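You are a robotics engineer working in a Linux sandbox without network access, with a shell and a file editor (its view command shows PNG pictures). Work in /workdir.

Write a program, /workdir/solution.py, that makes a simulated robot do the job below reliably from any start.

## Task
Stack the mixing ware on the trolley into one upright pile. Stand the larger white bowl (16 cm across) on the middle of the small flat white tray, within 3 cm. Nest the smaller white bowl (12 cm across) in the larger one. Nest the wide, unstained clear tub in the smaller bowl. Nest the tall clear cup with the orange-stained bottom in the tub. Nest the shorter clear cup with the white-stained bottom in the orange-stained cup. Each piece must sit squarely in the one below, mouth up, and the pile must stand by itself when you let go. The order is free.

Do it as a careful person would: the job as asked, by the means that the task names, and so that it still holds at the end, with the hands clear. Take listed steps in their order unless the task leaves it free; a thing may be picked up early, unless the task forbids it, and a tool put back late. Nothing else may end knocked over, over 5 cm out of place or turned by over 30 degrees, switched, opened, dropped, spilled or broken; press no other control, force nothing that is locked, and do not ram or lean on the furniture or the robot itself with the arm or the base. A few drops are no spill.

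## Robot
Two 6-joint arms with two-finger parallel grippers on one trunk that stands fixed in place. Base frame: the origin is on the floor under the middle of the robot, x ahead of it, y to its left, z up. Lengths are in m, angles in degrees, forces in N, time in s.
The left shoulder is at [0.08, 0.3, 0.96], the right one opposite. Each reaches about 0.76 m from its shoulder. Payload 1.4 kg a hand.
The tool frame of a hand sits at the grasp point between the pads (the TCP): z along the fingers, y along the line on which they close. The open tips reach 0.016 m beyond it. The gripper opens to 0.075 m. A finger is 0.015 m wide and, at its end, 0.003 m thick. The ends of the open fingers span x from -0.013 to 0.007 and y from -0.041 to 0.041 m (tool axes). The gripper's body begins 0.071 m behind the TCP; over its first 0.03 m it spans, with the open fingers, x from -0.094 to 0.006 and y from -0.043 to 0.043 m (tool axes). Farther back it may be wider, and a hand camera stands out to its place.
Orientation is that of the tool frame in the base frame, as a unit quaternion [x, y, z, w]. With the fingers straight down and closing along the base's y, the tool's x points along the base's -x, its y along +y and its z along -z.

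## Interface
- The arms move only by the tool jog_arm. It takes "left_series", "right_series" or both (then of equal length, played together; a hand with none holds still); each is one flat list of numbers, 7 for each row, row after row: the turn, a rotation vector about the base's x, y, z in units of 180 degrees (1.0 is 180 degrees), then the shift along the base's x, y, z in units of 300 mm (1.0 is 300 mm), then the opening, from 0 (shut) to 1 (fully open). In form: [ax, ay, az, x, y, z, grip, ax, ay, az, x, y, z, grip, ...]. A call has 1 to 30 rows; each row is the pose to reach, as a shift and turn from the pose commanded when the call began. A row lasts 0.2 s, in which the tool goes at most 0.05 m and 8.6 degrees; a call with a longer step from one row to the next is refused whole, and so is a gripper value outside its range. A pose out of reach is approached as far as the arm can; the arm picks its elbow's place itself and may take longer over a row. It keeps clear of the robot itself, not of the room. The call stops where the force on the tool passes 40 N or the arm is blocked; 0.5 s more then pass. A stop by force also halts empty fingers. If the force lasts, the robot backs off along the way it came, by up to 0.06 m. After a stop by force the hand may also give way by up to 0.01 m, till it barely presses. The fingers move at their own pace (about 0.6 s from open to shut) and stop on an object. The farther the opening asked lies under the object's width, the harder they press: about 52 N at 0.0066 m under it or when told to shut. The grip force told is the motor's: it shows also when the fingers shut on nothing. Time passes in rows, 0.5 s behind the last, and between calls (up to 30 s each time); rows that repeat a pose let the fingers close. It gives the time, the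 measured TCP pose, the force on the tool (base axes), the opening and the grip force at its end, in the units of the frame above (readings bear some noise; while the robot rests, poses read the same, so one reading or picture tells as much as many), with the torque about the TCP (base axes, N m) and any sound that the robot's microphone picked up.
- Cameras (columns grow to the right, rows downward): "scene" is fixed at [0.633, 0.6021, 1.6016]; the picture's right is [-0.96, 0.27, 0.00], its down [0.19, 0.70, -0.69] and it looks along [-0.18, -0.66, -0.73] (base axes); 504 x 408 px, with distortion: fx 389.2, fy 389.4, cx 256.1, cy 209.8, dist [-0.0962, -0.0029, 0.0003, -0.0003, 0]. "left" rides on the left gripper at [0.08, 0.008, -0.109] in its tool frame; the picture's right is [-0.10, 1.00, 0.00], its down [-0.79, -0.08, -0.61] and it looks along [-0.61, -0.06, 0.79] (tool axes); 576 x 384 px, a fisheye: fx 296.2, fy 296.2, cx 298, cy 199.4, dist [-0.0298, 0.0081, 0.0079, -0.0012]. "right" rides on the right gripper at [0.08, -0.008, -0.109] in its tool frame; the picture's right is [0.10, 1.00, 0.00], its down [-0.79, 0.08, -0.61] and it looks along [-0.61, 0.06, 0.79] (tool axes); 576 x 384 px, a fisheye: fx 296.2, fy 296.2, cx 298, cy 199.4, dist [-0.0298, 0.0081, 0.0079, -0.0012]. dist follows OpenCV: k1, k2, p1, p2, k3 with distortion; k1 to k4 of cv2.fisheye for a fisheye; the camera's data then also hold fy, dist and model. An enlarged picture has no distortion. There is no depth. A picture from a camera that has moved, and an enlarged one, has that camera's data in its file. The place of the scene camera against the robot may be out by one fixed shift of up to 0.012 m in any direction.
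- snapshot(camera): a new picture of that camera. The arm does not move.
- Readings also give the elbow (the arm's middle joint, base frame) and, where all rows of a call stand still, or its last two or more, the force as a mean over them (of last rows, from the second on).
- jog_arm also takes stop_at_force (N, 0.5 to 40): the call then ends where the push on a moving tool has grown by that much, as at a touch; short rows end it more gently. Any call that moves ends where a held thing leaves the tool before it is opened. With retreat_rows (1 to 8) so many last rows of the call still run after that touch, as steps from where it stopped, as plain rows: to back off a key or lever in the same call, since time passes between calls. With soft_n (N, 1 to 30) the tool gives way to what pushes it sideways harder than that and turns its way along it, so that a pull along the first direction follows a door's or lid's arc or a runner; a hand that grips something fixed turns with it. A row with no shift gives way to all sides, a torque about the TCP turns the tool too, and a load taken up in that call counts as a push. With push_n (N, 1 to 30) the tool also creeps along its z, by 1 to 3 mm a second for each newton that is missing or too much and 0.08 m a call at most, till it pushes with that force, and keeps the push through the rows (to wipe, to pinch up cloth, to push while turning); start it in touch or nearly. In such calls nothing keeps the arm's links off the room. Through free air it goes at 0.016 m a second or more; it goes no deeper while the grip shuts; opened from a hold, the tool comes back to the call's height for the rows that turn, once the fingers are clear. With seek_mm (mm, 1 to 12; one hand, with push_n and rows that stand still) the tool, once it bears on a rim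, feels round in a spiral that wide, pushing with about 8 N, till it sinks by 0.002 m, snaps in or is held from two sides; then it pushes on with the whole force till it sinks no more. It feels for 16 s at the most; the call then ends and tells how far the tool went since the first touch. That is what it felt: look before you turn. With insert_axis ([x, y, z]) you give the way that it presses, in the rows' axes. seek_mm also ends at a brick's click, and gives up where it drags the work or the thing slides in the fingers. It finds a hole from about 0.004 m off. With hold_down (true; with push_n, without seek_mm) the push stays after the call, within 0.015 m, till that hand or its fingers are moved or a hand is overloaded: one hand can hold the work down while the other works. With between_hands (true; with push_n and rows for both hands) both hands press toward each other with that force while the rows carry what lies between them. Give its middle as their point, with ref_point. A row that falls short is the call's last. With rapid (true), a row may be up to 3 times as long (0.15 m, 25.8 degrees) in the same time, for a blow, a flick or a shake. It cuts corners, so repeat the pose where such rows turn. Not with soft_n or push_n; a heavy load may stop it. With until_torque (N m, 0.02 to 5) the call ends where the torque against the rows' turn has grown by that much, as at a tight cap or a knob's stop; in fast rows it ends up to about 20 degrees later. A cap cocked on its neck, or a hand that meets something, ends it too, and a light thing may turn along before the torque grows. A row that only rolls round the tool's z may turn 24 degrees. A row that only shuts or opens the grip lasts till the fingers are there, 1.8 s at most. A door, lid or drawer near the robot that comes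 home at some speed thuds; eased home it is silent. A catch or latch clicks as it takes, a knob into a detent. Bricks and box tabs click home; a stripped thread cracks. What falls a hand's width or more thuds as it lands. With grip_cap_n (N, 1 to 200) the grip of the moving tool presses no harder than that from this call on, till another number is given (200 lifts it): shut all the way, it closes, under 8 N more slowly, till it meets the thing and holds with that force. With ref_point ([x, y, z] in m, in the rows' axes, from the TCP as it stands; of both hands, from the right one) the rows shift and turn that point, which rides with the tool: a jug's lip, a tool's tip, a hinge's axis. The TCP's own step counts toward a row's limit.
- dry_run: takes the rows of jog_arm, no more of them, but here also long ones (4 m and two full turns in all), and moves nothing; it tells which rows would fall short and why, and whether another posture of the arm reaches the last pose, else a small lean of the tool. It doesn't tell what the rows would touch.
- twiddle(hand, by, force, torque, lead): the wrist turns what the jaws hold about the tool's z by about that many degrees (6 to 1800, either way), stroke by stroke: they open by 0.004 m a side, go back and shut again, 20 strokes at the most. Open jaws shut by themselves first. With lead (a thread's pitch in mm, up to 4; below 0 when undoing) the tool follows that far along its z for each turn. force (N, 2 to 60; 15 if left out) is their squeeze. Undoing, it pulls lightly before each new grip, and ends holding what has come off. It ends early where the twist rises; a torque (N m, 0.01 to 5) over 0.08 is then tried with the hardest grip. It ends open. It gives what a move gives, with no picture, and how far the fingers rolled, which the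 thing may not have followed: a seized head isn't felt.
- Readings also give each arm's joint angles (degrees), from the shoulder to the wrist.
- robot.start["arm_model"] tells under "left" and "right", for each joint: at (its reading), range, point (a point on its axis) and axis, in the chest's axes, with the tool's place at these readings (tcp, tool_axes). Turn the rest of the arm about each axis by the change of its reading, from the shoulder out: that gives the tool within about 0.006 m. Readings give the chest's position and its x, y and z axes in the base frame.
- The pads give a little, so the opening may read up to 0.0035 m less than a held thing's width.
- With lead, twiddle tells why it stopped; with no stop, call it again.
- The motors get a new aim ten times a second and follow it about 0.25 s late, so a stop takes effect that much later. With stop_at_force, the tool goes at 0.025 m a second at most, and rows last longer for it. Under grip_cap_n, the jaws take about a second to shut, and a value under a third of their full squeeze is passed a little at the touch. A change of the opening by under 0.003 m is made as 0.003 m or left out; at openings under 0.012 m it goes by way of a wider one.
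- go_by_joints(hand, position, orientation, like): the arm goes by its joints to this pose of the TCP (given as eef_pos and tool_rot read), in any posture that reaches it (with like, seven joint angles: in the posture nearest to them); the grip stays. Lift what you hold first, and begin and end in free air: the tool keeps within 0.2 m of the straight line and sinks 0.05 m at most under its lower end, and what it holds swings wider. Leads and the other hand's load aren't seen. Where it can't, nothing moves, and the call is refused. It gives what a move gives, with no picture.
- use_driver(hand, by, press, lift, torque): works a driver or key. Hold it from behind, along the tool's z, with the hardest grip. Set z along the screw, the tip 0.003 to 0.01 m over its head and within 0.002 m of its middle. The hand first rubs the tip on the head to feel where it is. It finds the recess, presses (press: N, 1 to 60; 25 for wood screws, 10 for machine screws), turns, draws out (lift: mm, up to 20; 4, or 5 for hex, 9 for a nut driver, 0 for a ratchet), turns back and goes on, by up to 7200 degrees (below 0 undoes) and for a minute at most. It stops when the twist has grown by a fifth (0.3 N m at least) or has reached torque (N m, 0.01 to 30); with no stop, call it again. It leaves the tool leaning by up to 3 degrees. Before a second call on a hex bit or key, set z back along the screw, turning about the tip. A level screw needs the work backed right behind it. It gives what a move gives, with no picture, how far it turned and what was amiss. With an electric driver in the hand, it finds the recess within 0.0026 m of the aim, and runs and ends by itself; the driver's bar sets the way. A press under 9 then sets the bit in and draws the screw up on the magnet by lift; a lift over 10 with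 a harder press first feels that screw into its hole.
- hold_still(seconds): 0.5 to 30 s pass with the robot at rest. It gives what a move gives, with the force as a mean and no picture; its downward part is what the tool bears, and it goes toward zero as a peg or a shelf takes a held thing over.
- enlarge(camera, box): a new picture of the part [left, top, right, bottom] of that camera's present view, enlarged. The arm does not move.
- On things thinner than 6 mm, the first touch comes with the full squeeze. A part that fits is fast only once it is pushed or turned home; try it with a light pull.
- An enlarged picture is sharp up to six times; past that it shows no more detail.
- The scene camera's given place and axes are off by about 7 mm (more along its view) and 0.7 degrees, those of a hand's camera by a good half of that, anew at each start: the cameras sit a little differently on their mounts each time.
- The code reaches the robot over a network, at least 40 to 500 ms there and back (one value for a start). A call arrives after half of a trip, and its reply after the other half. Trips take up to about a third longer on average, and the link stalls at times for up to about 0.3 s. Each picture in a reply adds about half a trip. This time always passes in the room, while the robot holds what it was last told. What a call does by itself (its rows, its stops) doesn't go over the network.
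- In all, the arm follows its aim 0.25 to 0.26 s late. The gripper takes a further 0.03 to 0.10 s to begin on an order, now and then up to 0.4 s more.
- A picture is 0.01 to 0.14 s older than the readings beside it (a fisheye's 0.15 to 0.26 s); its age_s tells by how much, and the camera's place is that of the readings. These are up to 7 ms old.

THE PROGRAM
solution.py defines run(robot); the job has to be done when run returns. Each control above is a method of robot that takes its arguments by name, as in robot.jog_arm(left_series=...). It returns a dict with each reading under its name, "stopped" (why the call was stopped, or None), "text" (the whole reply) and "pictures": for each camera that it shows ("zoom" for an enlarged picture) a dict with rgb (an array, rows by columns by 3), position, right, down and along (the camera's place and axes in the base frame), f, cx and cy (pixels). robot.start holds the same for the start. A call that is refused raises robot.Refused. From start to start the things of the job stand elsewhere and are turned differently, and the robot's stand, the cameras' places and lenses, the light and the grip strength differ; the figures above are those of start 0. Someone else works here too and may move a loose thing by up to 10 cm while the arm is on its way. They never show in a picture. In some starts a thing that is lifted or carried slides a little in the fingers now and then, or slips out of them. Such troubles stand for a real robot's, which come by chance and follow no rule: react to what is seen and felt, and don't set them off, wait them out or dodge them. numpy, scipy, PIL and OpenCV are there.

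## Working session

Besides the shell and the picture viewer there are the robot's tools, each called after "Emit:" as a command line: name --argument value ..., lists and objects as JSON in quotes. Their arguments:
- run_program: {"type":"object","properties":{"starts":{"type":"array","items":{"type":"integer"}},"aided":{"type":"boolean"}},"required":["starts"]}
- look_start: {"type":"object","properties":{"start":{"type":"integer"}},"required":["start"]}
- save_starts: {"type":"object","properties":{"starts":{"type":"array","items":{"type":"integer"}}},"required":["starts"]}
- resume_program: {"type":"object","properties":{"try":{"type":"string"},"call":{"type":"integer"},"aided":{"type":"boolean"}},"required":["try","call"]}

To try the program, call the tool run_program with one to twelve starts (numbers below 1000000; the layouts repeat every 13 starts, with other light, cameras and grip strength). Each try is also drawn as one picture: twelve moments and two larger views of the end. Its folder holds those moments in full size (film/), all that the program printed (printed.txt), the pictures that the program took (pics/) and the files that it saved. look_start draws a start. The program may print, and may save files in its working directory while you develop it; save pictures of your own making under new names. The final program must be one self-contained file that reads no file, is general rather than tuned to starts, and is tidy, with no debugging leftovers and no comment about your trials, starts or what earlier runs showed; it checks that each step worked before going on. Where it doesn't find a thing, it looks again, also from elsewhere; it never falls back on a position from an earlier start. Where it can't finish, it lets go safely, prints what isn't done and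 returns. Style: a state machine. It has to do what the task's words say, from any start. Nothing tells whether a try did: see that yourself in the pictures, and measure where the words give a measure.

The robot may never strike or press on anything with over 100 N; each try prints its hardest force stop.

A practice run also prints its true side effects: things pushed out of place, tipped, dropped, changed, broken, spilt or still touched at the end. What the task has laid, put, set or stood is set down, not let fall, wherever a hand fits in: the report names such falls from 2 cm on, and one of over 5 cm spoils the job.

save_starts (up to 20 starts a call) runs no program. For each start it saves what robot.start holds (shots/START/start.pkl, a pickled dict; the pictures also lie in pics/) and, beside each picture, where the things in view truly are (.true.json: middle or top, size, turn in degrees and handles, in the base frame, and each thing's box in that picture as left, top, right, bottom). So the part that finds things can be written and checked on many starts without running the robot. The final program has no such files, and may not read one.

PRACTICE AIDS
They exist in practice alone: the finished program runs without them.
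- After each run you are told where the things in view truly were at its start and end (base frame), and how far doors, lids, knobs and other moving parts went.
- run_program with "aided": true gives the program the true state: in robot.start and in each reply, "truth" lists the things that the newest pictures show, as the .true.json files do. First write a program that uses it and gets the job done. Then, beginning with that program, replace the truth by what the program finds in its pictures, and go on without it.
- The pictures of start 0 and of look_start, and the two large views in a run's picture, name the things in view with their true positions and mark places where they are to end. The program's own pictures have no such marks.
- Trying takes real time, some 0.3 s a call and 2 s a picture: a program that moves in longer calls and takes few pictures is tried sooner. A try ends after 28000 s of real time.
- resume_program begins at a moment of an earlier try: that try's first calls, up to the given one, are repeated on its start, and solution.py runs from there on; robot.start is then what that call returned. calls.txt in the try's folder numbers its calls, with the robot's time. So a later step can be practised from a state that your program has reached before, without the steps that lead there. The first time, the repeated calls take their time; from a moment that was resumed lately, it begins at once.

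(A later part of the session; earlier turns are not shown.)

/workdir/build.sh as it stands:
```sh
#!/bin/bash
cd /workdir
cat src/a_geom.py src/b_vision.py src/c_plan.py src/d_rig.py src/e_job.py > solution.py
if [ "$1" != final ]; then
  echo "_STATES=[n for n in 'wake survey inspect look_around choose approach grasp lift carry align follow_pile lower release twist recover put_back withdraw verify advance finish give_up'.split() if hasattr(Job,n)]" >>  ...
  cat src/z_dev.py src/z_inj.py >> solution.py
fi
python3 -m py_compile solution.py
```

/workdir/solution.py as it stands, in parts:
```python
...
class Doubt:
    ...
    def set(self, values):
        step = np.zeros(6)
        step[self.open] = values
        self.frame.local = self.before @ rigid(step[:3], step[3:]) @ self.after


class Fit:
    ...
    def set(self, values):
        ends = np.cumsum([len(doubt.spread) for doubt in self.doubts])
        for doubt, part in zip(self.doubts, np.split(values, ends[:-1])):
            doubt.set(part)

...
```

Emit:
run_program --starts '[42,39,40,43,45,46,48,50]' --aided true

```text
start 42: the program ran to its end; ended at 248 s after 258 calls; force stops 0; side effects: none; picture: runs/027_start42/film.png
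truly, at the start (base frame, m): mixing bowl middle [0.71, 0.0, 0.826], turned 90.0 degrees; mixing tray middle [0.416, -0.005, 0.806], turned 164.0 degrees; weighing dish middle [0.428, 0.178, 0.823], turned 100.0 degrees; clear tub middle [0.52, -0.18, 0.85], turned 90.0 degrees; mixing cup middle [0.66, -0.16, 0.87], turned 90.0 degrees; mixing cup middle [0.702, 0.236, 0.855], turned -94.0 degrees; flat brush middle [0.417, -0.376, 0.805], turned 94.0 degrees; flat brush middle [0.461, 0.336, 0.912], turned -96.0 degrees; paint tube middle [0.548, -0.284, 0.812], turned 173.0 degrees; flat brush middle [0.472, 0.338, 0.896], turned -95.0 degrees; paint tube middle [0.55, -0.364, 0.812], turned -171.0 degrees; round brush middle [0.482, 0.331, 0.906], turned -94.0 degrees; brush tin middle [0.484, 0.353, 0.862], turned 90.0 degrees; flat brush middle [0.493, 0.336, 0.898], turned -93.0 degrees; flat brush middle [0.504, 0.335, 0.905], turned -92.0 degrees; paint tube middle [0.582, -0.442, 0.812], turned -173.0 degrees
truly, at the end (base frame, m): mixing bowl middle [0.416, -0.005, 0.838], turned 92.0 degrees; mixing tray middle [0.416, -0.005, 0.806], turned 164.0 degrees; weighing dish middle [0.418, -0.007, 0.839], turned 102.0 degrees; clear tub middle [0.417, -0.007, 0.889], turned 73.0 degrees; mixing cup middle [0.418, -0.007, 0.912], turned 90.0 degrees; mixing cup middle [0.418, -0.007, 0.917], turned -126.0 degrees; flat brush middle [0.461, 0.336, 0.912], turned -96.0 degrees; flat brush middle [0.472, 0.338, 0.896], turned -95.0 degrees; round brush middle [0.482, 0.331, 0.906], turned -94.0 degrees; flat brush middle [0.493, 0.336, 0.898], turned -93.0 degrees; flat brush middle [0.504, 0.335, 0.905], turned -92.0 degrees; brush tin middle [0.484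, 0.353, 0.862], turned 90.0 degrees; flat brush middle [0.417, -0.376, 0.805], turned 94.0 degrees; paint tube middle [0.548, -0.284, 0.812], turned 173.0 degrees; paint tube middle [0.55, -0.364, 0.812], turned -171.0 degrees
SB carry 2 injected slip
twist 4
Done: the pile stands 0.1 cm from the middle of the tray.

start 39: the program ran to its end; ended at 196 s after 208 calls; force stops 0; side effects: none; picture: runs/027_start39/film.png
truly, at the start (base frame, m): mixing bowl middle [0.728, 0.017, 0.826], turned -8.0 degrees; mixing tray middle [0.458, 0.014, 0.806], turned -168.0 degrees; weighing dish middle [0.484, 0.186, 0.823], turned 174.0 degrees; clear tub middle [0.52, -0.18, 0.85], turned 90.0 degrees; mixing cup middle [0.66, -0.16, 0.87], turned 90.0 degrees; mixing cup middle [0.632, 0.289, 0.855], turned 163.0 degrees; flat brush middle [0.417, -0.376, 0.805], turned 94.0 degrees; flat brush middle [0.461, 0.336, 0.912], turned -96.0 degrees; paint tube middle [0.548, -0.284, 0.812], turned 173.0 degrees; paint tube middle [0.55, -0.364, 0.812], turned -171.0 degrees; round brush middle [0.482, 0.331, 0.906], turned -94.0 degrees; brush tin middle [0.484, 0.353, 0.862], turned 90.0 degrees; flat brush middle [0.493, 0.336, 0.898], turned -93.0 degrees; flat brush middle [0.504, 0.335, 0.905], turned -92.0 degrees; paint tube middle [0.582, -0.442, 0.812], turned -173.0 degrees; paint tube middle [0.604, -0.52, 0.812], turned 151.0 degrees
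truly, at the end (base frame, m): mixing bowl middle [0.457, 0.013, 0.838], turned -8.0 degrees; mixing tray middle [0.458, 0.014, 0.806], turned -168.0 degrees; weighing dish middle [0.458, 0.013, 0.839], turned 144.0 degrees; clear tub middle [0.458, 0.014, 0.889], turned 126.0 degrees; mixing cup middle [0.46, 0.016, 0.912], turned 112.0 degrees; mixing cup middle [0.46, 0.016, 0.917], turned 112.0 degrees; flat brush middle [0.461, 0.336, 0.912], turned -96.0 degrees; flat brush middle [0.472, 0.338, 0.896], turned -95.0 degrees; round brush middle [0.482, 0.331, 0.906], turned -94.0 degrees; flat brush middle [0.493, 0.336, 0.898], turned -93.0 degrees; flat brush middle [0.504, 0.335, 0.905], turned -92.0 degrees; brush tin middle [0.484, 0.353, 0.862], turned 90.0 degrees; flat brush middle [0.417, -0.376, 0.805], turned 94.0 degrees; paint tube middle [0.548, -0.284, 0.812], turned 173.0 degrees; paint tube middle [0.55, -0.364, 0.812], turned -171.0 degrees
SB carry 2 injected slip
Done: the pile stands 0.1 cm from the middle of the tray.

start 40: the program ran to its end; ended at 216 s after 238 calls; force stops 0; side effects: none; picture: runs/027_start40/film.png
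truly, at the start (base frame, m): mixing bowl middle [0.67, 0.038, 0.826], turned 84.0 degrees; mixing tray middle [0.48, 0.0, 0.806], turned 90.0 degrees; weighing dish middle [0.47, 0.2, 0.823], turned 90.0 degrees; clear tub middle [0.47, -0.18, 0.85], turned 90.0 degrees; mixing cup middle [0.629, -0.13, 0.87], turned -31.0 degrees; mixing cup middle [0.685, 0.205, 0.855], turned -35.0 degrees; flat brush middle [0.367, -0.376, 0.805], turned 94.0 degrees; flat brush middle [0.411, 0.336, 0.912], turned -96.0 degrees; round brush middle [0.432, 0.331, 0.906], turned -94.0 degrees; flat brush middle [0.422, 0.338, 0.896], turned -95.0 degrees; paint tube middle [0.498, -0.284, 0.812], turned 173.0 degrees; flat brush middle [0.443, 0.336, 0.898], turned -93.0 degrees; flat brush middle [0.454, 0.335, 0.905], turned -92.0 degrees; paint tube middle [0.5, -0.364, 0.812], turned -171.0 degrees; brush tin middle [0.434, 0.353, 0.862], turned 90.0 degrees; paint tube middle [0.532, -0.442, 0.812], turned -173.0 degrees
truly, at the end (base frame, m): mixing bowl middle [0.475, 0.01, 0.838], turned 76.0 degrees; mixing tray middle [0.48, 0.0, 0.806], turned 90.0 degrees; weighing dish middle [0.478, 0.005, 0.839], turned 111.0 degrees; clear tub middle [0.477, 0.005, 0.889], turned 120.0 degrees; mixing cup middle [0.478, 0.006, 0.912], turned -22.0 degrees; mixing cup middle [0.478, 0.006, 0.917], turned -58.0 degrees; flat brush middle [0.411, 0.336, 0.912], turned -96.0 degrees; round brush middle [0.432, 0.331, 0.906], turned -94.0 degrees; flat brush middle [0.422, 0.338, 0.896], turned -95.0 degrees; flat brush middle [0.443, 0.336, 0.898], turned -93.0 degrees; flat brush middle [0.454, 0.335, 0.905], turned -92.0 degrees; brush tin middle [0.434, 0.353, 0.862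], turned 90.0 degrees; flat brush middle [0.367, -0.376, 0.805], turned 94.0 degrees; paint tube middle [0.498, -0.284, 0.812], turned 173.0 degrees; paint tube middle [0.5, -0.364, 0.812], turned -171.0 degrees; paint tube middle [0.532, -0.442, 0.812], turned -173.0 degrees
SB carry 1 injected slip
Done: the pile stands 1.1 cm from the middle of the tray.

start 43: the program ran to its end; ended at 206 s after 200 calls; force stops 0; side effects: none; picture: runs/027_start43/film.png
truly, at the start (base frame, m): mixing bowl middle [0.633, 0.056, 0.826], turned 162.0 degrees; mixing tray middle [0.36, 0.069, 0.806], turned -162.0 degrees; weighing dish middle [0.42, 0.25, 0.823], turned 90.0 degrees; clear tub middle [0.42, -0.13, 0.85], turned 90.0 degrees; mixing cup middle [0.56, -0.11, 0.87], turned 90.0 degrees; mixing cup middle [0.649, 0.309, 0.855], turned -129.0 degrees; paint tube middle [0.45, -0.314, 0.812], turned -171.0 degrees; paint tube middle [0.448, -0.234, 0.812], turned 173.0 degrees; flat brush middle [0.317, -0.326, 0.805], turned 94.0 degrees; flat brush middle [0.404, 0.385, 0.905], turned -92.0 degrees; flat brush middle [0.393, 0.386, 0.898], turned -93.0 degrees; paint tube middle [0.482, -0.392, 0.812], turned -173.0 degrees; round brush middle [0.382, 0.381, 0.906], turned -94.0 degrees; brush tin middle [0.384, 0.403, 0.862], turned 90.0 degrees; flat brush middle [0.361, 0.386, 0.912], turned -96.0 degrees; paint tube middle [0.504, -0.47, 0.812], turned 151.0 degrees
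truly, at the end (base frame, m): mixing bowl middle [0.361, 0.068, 0.838], turned 162.0 degrees; mixing tray middle [0.36, 0.069, 0.806], turned -162.0 degrees; weighing dish middle [0.362, 0.068, 0.839], turned 95.0 degrees; clear tub middle [0.363, 0.066, 0.889], turned 90.0 degrees; mixing cup middle [0.366, 0.058, 0.912], turned 124.0 degrees; mixing cup middle [0.366, 0.058, 0.917], turned -128.0 degrees; flat brush middle [0.361, 0.386, 0.912], turned -96.0 degrees; round brush middle [0.382, 0.381, 0.906], turned -94.0 degrees; flat brush middle [0.372, 0.388, 0.896], turned -95.0 degrees; flat brush middle [0.404, 0.385, 0.905], turned -92.0 degrees; flat brush middle [0.393, 0.386, 0.898], turned -93.0 degrees; flat brush middle [0.317, -0.326, 0.805], turned 94.0 degrees; brush tin middle [0.384, 0.403, 0.862], turned 90.0 degrees; paint tube middle [0.45, -0.314, 0.812], turned -171.0 degrees; paint tube middle [0.448, -0.234, 0.812], turned 173.0 degrees; paint tube middle [0.482, -0.392, 0.812], turned -173.0 degrees
SB approach 2 the clear tub is not where it was
SB carry 3 injected slip
Done: the pile stands 0.1 cm from the middle of the tray.

start 45: the program ran to its end; ended at 291 s after 308 calls; force stops 0; side effects: none; picture: runs/027_start45/film.png
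truly, at the start (base frame, m): mixing bowl middle [0.721, 0.092, 0.826], turned 124.0 degrees; mixing tray middle [0.463, 0.095, 0.806], turned -2.0 degrees; weighing dish middle [0.47, 0.25, 0.823], turned 90.0 degrees; clear tub middle [0.47, -0.13, 0.85], turned 90.0 degrees; mixing cup middle [0.61, -0.11, 0.87], turned 90.0 degrees; mixing cup middle [0.726, 0.266, 0.855], turned -168.0 degrees; flat brush middle [0.367, -0.326, 0.805], turned 94.0 degrees; paint tube middle [0.5, -0.314, 0.812], turned -171.0 degrees; flat brush middle [0.411, 0.386, 0.912], turned -96.0 degrees; paint tube middle [0.498, -0.234, 0.812], turned 173.0 degrees; flat brush middle [0.422, 0.388, 0.896], turned -95.0 degrees; round brush middle [0.432, 0.381, 0.906], turned -94.0 degrees; flat brush middle [0.443, 0.386, 0.898], turned -93.0 degrees; brush tin middle [0.434, 0.403, 0.862], turned 90.0 degrees; flat brush middle [0.454, 0.385, 0.905], turned -92.0 degrees; paint tube middle [0.532, -0.392, 0.812], turned -173.0 degrees
truly, at the end (base frame, m): mixing bowl middle [0.463, 0.095, 0.838], turned 135.0 degrees; mixing tray middle [0.463, 0.095, 0.806], turned -2.0 degrees; weighing dish middle [0.465, 0.094, 0.839], turned 100.0 degrees; clear tub middle [0.464, 0.094, 0.889], turned 78.0 degrees; mixing cup middle [0.467, 0.097, 0.913], turned 122.0 degrees; mixing cup middle [0.467, 0.097, 0.917], turned -166.0 degrees; flat brush middle [0.411, 0.386, 0.912], turned -96.0 degrees; round brush middle [0.432, 0.381, 0.906], turned -94.0 degrees; flat brush middle [0.422, 0.388, 0.896], turned -95.0 degrees; flat brush middle [0.443, 0.386, 0.898], turned -93.0 degrees; flat brush middle [0.454, 0.385, 0.905], turned -92.0 degrees; flat brush middle [0.367, -0.326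, 0.805], turned 94.0 degrees; brush tin middle [0.434, 0.403, 0.862], turned 90.0 degrees; paint tube middle [0.5, -0.314, 0.812], turned -171.0 degrees; paint tube middle [0.498, -0.234, 0.812], turned 173.0 degrees; paint tube middle [0.532, -0.392, 0.812], turned -173.0 degrees
SB carry 1 injected slip
twist 4
Done: the pile stands 0.1 cm from the middle of the tray.

start 46: the program ran to its end; ended at 276 s after 264 calls; force stops 0; side effects: none; picture: runs/027_start46/film.png
truly, at the start (base frame, m): mixing bowl middle [0.734, 0.033, 0.826], turned -85.0 degrees; mixing tray middle [0.494, 0.016, 0.806], turned -163.0 degrees; weighing dish middle [0.52, 0.2, 0.823], turned 90.0 degrees; clear tub middle [0.52, -0.18, 0.85], turned 90.0 degrees; mixing cup middle [0.66, -0.16, 0.87], turned 90.0 degrees; mixing cup middle [0.705, 0.218, 0.855], turned -113.0 degrees; flat brush middle [0.417, -0.376, 0.805], turned 94.0 degrees; flat brush middle [0.461, 0.336, 0.912], turned -96.0 degrees; paint tube middle [0.548, -0.284, 0.812], turned 173.0 degrees; flat brush middle [0.472, 0.338, 0.896], turned -95.0 degrees; paint tube middle [0.55, -0.364, 0.812], turned -171.0 degrees; round brush middle [0.482, 0.331, 0.906], turned -94.0 degrees; brush tin middle [0.484, 0.353, 0.862], turned 90.0 degrees; flat brush middle [0.493, 0.336, 0.898], turned -93.0 degrees; flat brush middle [0.504, 0.335, 0.905], turned -92.0 degrees; paint tube middle [0.582, -0.442, 0.812], turned -173.0 degrees
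truly, at the end (base frame, m): mixing bowl middle [0.494, 0.016, 0.838], turned -84.0 degrees; mixing tray middle [0.494, 0.016, 0.806], turned -163.0 degrees; weighing dish middle [0.496, 0.015, 0.839], turned 110.0 degrees; clear tub middle [0.495, 0.015, 0.889], turned 115.0 degrees; mixing cup middle [0.496, 0.014, 0.912], turned 110.0 degrees; mixing cup middle [0.496, 0.014, 0.917], turned -106.0 degrees; flat brush middle [0.461, 0.336, 0.912], turned -96.0 degrees; flat brush middle [0.472, 0.338, 0.896], turned -95.0 degrees; round brush middle [0.482, 0.331, 0.906], turned -94.0 degrees; flat brush middle [0.493, 0.336, 0.898], turned -93.0 degrees; flat brush middle [0.504, 0.335, 0.905], turned -92.0 degrees; brush tin middle [0.484, 0.353, 0.862], turned 90.0 degrees; flat brush middle [0.417, -0.376, 0.805], turned 94.0 degrees; paint tube middle [0.548, -0.284, 0.812], turned 173.0 degrees; paint tube middle [0.55, -0.364, 0.812], turned -171.0 degrees
SB carry 2 injected slip
SB grasp 2 the clear tub is not where it was
Done: the pile stands 0.0 cm from the middle of the tray.

start 48: the program ran to its end; ended at 238 s after 246 calls; force stops 0; side effects: none; picture: runs/027_start48/film.png
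truly, at the start (base frame, m): mixing bowl middle [0.684, 0.07, 0.826], turned -86.0 degrees; mixing tray middle [0.444, 0.074, 0.806], turned -92.0 degrees; weighing dish middle [0.47, 0.25, 0.823], turned 90.0 degrees; clear tub middle [0.47, -0.13, 0.85], turned 90.0 degrees; mixing cup middle [0.614, -0.077, 0.87], turned 88.0 degrees; mixing cup middle [0.637, 0.26, 0.855], turned -59.0 degrees; flat brush middle [0.367, -0.326, 0.805], turned 94.0 degrees; paint tube middle [0.5, -0.314, 0.812], turned -171.0 degrees; flat brush middle [0.412, 0.387, 0.91], turned -94.0 degrees; paint tube middle [0.498, -0.234, 0.812], turned 173.0 degrees; flat brush middle [0.423, 0.388, 0.896], turned -95.0 degrees; round brush middle [0.433, 0.381, 0.906], turned -94.0 degrees; flat brush middle [0.444, 0.386, 0.898], turned -93.0 degrees; brush tin middle [0.434, 0.403, 0.862], turned 91.0 degrees; flat brush middle [0.455, 0.385, 0.905], turned -91.0 degrees; paint tube middle [0.532, -0.392, 0.812], turned -173.0 degrees
truly, at the end (base frame, m): mixing bowl middle [0.444, 0.075, 0.838], turned -86.0 degrees; mixing tray middle [0.444, 0.074, 0.806], turned -92.0 degrees; weighing dish middle [0.446, 0.076, 0.839], turned 82.0 degrees; clear tub middle [0.445, 0.076, 0.889], turned 73.0 degrees; mixing cup middle [0.448, 0.075, 0.912], turned 105.0 degrees; mixing cup middle [0.448, 0.076, 0.917], turned -75.0 degrees; flat brush middle [0.412, 0.387, 0.91], turned -94.0 degrees; round brush middle [0.433, 0.381, 0.906], turned -94.0 degrees; flat brush middle [0.423, 0.388, 0.896], turned -95.0 degrees; flat brush middle [0.444, 0.386, 0.898], turned -93.0 degrees; flat brush middle [0.455, 0.385, 0.905], turned -91.0 degrees; flat brush middle [0.367, -0.326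, 0.805], turned 94.0 degrees; brush tin middle [0.434, 0.403, 0.862], turned 91.0 degrees; paint tube middle [0.5, -0.314, 0.812], turned -171.0 degrees; paint tube middle [0.498, -0.234, 0.812], turned 173.0 degrees; paint tube middle [0.532, -0.392, 0.812], turned -173.0 degrees
SB carry 2 injected slip
Done: the pile stands 0.1 cm from the middle of the tray.

start 50: the program ran to its end; ended at 183 s after 188 calls; force stops 0; side effects: none; picture: runs/027_start50/film.png
truly, at the start (base frame, m): mixing bowl middle [0.714, 0.017, 0.826], turned 95.0 degrees; mixing tray middle [0.486, 0.008, 0.806], turned 23.0 degrees; weighing dish middle [0.536, 0.194, 0.823], turned -90.0 degrees; clear tub middle [0.52, -0.18, 0.85], turned 90.0 degrees; mixing cup middle [0.66, -0.16, 0.87], turned 90.0 degrees; mixing cup middle [0.725, 0.188, 0.855], turned -110.0 degrees; flat brush middle [0.417, -0.376, 0.805], turned 94.0 degrees; flat brush middle [0.461, 0.336, 0.912], turned -96.0 degrees; paint tube middle [0.548, -0.284, 0.812], turned 173.0 degrees; flat brush middle [0.472, 0.338, 0.896], turned -95.0 degrees; paint tube middle [0.55, -0.364, 0.812], turned -171.0 degrees; round brush middle [0.482, 0.331, 0.906], turned -94.0 degrees; brush tin middle [0.484, 0.353, 0.862], turned 90.0 degrees; flat brush middle [0.493, 0.336, 0.898], turned -93.0 degrees; flat brush middle [0.504, 0.335, 0.905], turned -92.0 degrees; paint tube middle [0.582, -0.442, 0.812], turned -173.0 degrees
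truly, at the end (base frame, m): mixing bowl middle [0.491, 0.007, 0.838], turned 102.0 degrees; mixing tray middle [0.486, 0.008, 0.806], turned 23.0 degrees; weighing dish middle [0.494, 0.016, 0.839], turned -95.0 degrees; clear tub middle [0.494, 0.016, 0.889], turned 131.0 degrees; mixing cup middle [0.492, 0.02, 0.912], turned 130.0 degrees; mixing cup middle [0.492, 0.02, 0.917], turned -122.0 degrees; flat brush middle [0.461, 0.336, 0.912], turned -96.0 degrees; flat brush middle [0.472, 0.338, 0.896], turned -95.0 degrees; round brush middle [0.482, 0.331, 0.906], turned -94.0 degrees; flat brush middle [0.493, 0.336, 0.898], turned -93.0 degrees; flat brush middle [0.504, 0.335, 0.905], turned -92.0 degrees; brush tin middle [0.484, 0.353, 0.862], turned 90.0 degrees; flat brush middle [0.417, -0.376, 0.805], turned 94.0 degrees; paint tube middle [0.548, -0.284, 0.812], turned 173.0 degrees; paint tube middle [0.55, -0.364, 0.812], turned -171.0 degrees
SB carry 1 injected slip
SB carry 3 injected slip
twist 4
Done: the pile stands 0.6 cm from the middle of the tray.
```

```bash
cd /workdir && for d in runs/027_*; do echo -n "${d#runs/}: "; awk '/INJECT/{f=1} f' $d/dev.txt | awk '/== choose/{exit} {print}' | grep -E '^ +(dish|tub|tall) \[' | grep -vE 'tilt [012] ' | head -1 | sed -E 's/ +/ /g' | cut -c1-110; echo; done | grep .
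python3 mkinj.py && ./build.sh final && awk 'length>120' solution.py | wc -l && wc -l solution.py && grep -nE 'open\(|pickle|_say|INJ|last_score|truth|DEV|start [0-9]|TODO' solution.py; python3 -m pyflakes solution.py 2>/dev/null; python3 - <<'EOF'
import ast,re
s=open('/workdir/solution.py').read(); t=ast.parse(s)
names=[n.name for n in ast.walk(t) if isinstance(n,(ast.FunctionDef,ast.ClassDef))]+[x.id for n in t.body if isinstance(n,ast.Assign) for g in n.targets for x in ast.walk(g) if isinstance(x,ast.Name)]
print('used once only:',[n for n in set(names) if len(re.findall(r'\b'+n+r'\b',s))<2])
EOF
diff solution_v2.py solution.py
```

```text
027_start39:  tub [460.4 24.5 888.9] lean 3.5 (true [459. 14. 889.] tilt 4 err [ 1.4 10.5 -0.1])
027_start40:  dish [474.9 30.5 844.5] lean 23.6 (true [475. 30. 848.] tilt 24 err [-0.1 0.5 -3.5])
027_start42:  tub [410.8 7.2 895. ] lean 33.6 (true [412. 0. 893.] tilt 33 err [-1.2 7.2 2. ])
027_start43: 
027_start45:  dish [483.3 180.4 828. ] lean 13.4 (true [488. 195. 829.] tilt 13 err [ -4.7 -14.6 -1. ])
027_start46:  tub [504.7 22.6 895. ] lean 32.3 (true [499. 23. 893.] tilt 32 err [ 5.7 -0.4 2. ])
027_start48:  tub [446.6 90.7 895. ] lean 30.1 (true [448. 82. 892.] tilt 30 err [-1.4 8.7 3. ])
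027_start50: 
0
1467 solution.py
used once only: []
180a181,185
>     def leaning(self):
>         """Poses tipped every way about its middle."""
>         tilt, way = grid(np.array([10, 22, 34]) * DEG, np.arange(0, 360, 24) * DEG).T[..., None]
>         return rigid(self.middle, tilt * np.hstack([np.cos(way), np.sin(way), 0 * way])) @ rigid(-self.middle)
> 
879c884
<     def search(self, thing, eye, wide, orientations, height=TABLE_Z, slack=SLACK):
---
>     def search(self, thing, eye, wide, orientations, height=TABLE_Z, slack=SLACK, enough=LIKELY):
885c890
<         best = (LIKELY, None, thing.local)
---
>         best = (enough, None, thing.local)
917a923
>         enough = SURE if height == TABLE_Z and thing.shape in OPAQUE else LIKELY
919c925,926
<             eye = eye or next((each for each in eyes if self.search(thing, each, each.look(), way, height)), None)
---
>             finders = (each for each in eyes if self.search(thing, each, each.look(), way, height, enough=enough))
>             eye = eye or next(finders, None)
931c938
< SEAT_PLAY = {BOWL: 0.015, DISH: 0.010, TUB: 0.010, TALL: 0.010, SHORT: 0.012}
---
> SEAT_PLAY = {BOWL: 0.015, DISH: 0.013, TUB: 0.010, TALL: 0.010, SHORT: 0.012}
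940c947,949
< MOST_SETBACKS = 7
---
> DOUBLE_GRIP = 0.008  # an opening that takes two walls
> MOST_SETBACKS = 7    # with one piece
> MOST_ROUNDS = 30     # with all of them
962c971
<         inspect, choose, approach, grasp, lift, carry, align, lower, release, withdraw, verify.
---
>         inspect, choose, approach, grasp, lift, carry, align, lower, release, withdraw, verify, advance.
980c989
<         self.twists = 0
---
>         self.twists = self.rounds = 0
1016a1026,1029
>     def aside(self):
>         """The level way from the pile's middle to the piece."""
>         return (self.piece.place - self.base.place) * (1, 1, 0)
> 
1018c1031
<         return np.hypot(*(self.piece.place - self.base.place)[:2]) < 0.06
---
>         return np.linalg.norm(self.aside()) < 0.06
1024,1026c1037,1042
<     def lift_height(self):
<         """How far the piece has to rise straight up to be free."""
<         return self.hover_height() + self.seat()[2, 3] - self.piece.place[2] if self.is_on_pile() else 0.03
---
>     def way_out(self):
>         """The shift that frees the piece: up out of the pile, or a little up and out from under the bowl's rim."""
>         if self.is_on_pile():
>             return UP * max(self.hover_height() + self.seat()[2, 3] - self.piece.place[2], 0)
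>         overlap = BOWL.radius + self.piece.shape.radius + 0.008 - np.linalg.norm(self.aside())
>         return UP * 0.03 + unit(self.aside()) * (max(overlap, 0) if self.level else 0)
1122a1139,1162
>     def sight_fallen(self):
>         """Looks for the piece where it may have fallen into the pile and leans.  Tells whether it is there."""
>         piece, scene, before = self.piece, self.rig.scene, self.piece.local
>         piece.local = seat = shifted(self.seat(), UP * 0.006)
>         height, view = piece.middle[2], scene.look_at([piece], margin=0.04)
>         trials = []
>         for pose in seat @ piece.shape.leaning():
>             piece.local = pose
>             Fit([(view, piece)], [Doubt(piece, 0.011, (4 * DEG, 4 * DEG, 0), piece.shape.middle)]).solve()
>             trials.append((support(view, piece) * (abs(piece.middle[2] - height) < 2 * SLACK), piece.local))
>         score, pose = max(trials, key=lambda trial: trial[0])
>         if score < (LIKELY if piece.shape is TUB else SURE):
>             piece.local = before
>             return False
>         piece.local = pose
>         self.trolley.stand(piece, scene, height + piece.place[2] - piece.middle[2], level=False)
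>         return True
> 
>     def find(self, thing):
>         """Looks for a loose thing in the pile if it may have fallen there, and on the trolley."""
>         if self.level and thing is self.piece and thing in self.spots and self.sight_fallen():
>             return True
>         return self.trolley.locate(thing, self.eyes)
> 
1168c1208,1211
<         if len(self.setbacks) >= MOST_SETBACKS:
---
>         self.rounds += 1
>         if self.rounds > MOST_ROUNDS:
>             self.setbacks.append("the pile does not stay as it is built")
>         if self.rounds > MOST_ROUNDS or len(self.setbacks) >= MOST_SETBACKS:
1170,1172c1213
<         if self.level and self.setbacks and self.track_pile() and not self.is_pile_sound():
<             self.level -= 1
<             return self.inspect
---
>         disturbed = self.level and self.setbacks and self.track_pile() and not self.is_pile_sound()
1175c1216,1222
<                    if (thing in needed or thing not in self.pile) and not self.trolley.locate(thing, self.eyes)]
---
>                    if (thing in needed or thing not in self.pile) and not self.find(thing)]
>         in_pile = self.level and self.piece not in missing and self.is_on_pile()
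>         if in_pile and sits_squarely(self.piece, self.base) and self.sight_seat(self.eyes):
>             return self.advance
>         if disturbed and not in_pile:
>             self.level -= 1
>             return self.inspect
1207c1254
<             for way in (0 * UP, STAND_OFF * back[:, None], self.lift_height() * UP):
---
>             for way in (0 * UP, STAND_OFF * back[:, None], self.way_out()):
1237a1285,1286
>         if self.level and self.is_on_pile() and arm.width > DOUBLE_GRIP:
>             raise Setback(f"the fingers hold more than the {piece.shape.name}")
1247c1296
<         self.rig.settle(self.arm, shifted(self.arm.tool.pose, UP * self.lift_height()), 0.012)
---
>         self.rig.settle(self.arm, shifted(self.arm.tool.pose, self.way_out()), 0.012)
1249a1299,1300
>         if self.setbacks and not self.is_pile_sound():
>             raise Setback(f"the {self.base.shape.name} has to be set right first")
1343,1344c1394
<         """Goes up a level if the piece sits in its seat.  A bowl that fell on the tray is set down anew."""
<         piece, seat = self.piece, self.seat()
---
>         """Makes sure that the piece sits in its seat.  A bowl that fell on the tray is set down anew."""
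1346,1352c1396,1400
<         if eye and sits_squarely(piece, self.base) and (self.released or piece.shape is not BOWL):
<             if piece.shape is not SHORT:
<                 self.trolley.stand(piece, eye, seat[2, 3], level=False)
<             self.level += 1
<             self.setbacks, self.shunned = [], []
<         elif self.released:
<             self.setbacks.append(f"the {piece.shape.name} did not sit squarely")
---
>         seated = eye and sits_squarely(self.piece, self.base) and (self.released or self.piece.shape is not BOWL)
>         if seated and self.piece.shape is not SHORT:
>             self.trolley.stand(self.piece, eye, self.seat()[2, 3], level=False)
>         if self.released and not seated:
>             self.setbacks.append(f"the {self.piece.shape.name} did not sit squarely")
1353a1402,1407
>         return self.advance if seated else self.inspect
> 
>     def advance(self):
>         """Counts the piece to the pile, and turns to the next one."""
>         self.level += 1
>         self.setbacks, self.shunned = [], []
1372c1426
<             rig.nudge(arm, shifted(arm.tool.pose, UP * max(self.lift_height(), 0)))
---
>             rig.nudge(arm, shifted(arm.tool.pose, self.way_out()))
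```

```bash
cd /workdir && cp solution.py solution_v3.py && rm -rf src_v3 && cp -r src src_v3 && md5sum solution.py solution_v2.py solution_v3.py && wc -l solution.py && python3 -m py_compile solution.py && echo ok
```

```text
e848bfbed14879dc24671c253abbe205  solution.py
28a6c3ec444790bb31cc81237d7793ef  solution_v2.py
e848bfbed14879dc24671c253abbe205  solution_v3.py
1467 solution.py
ok
```

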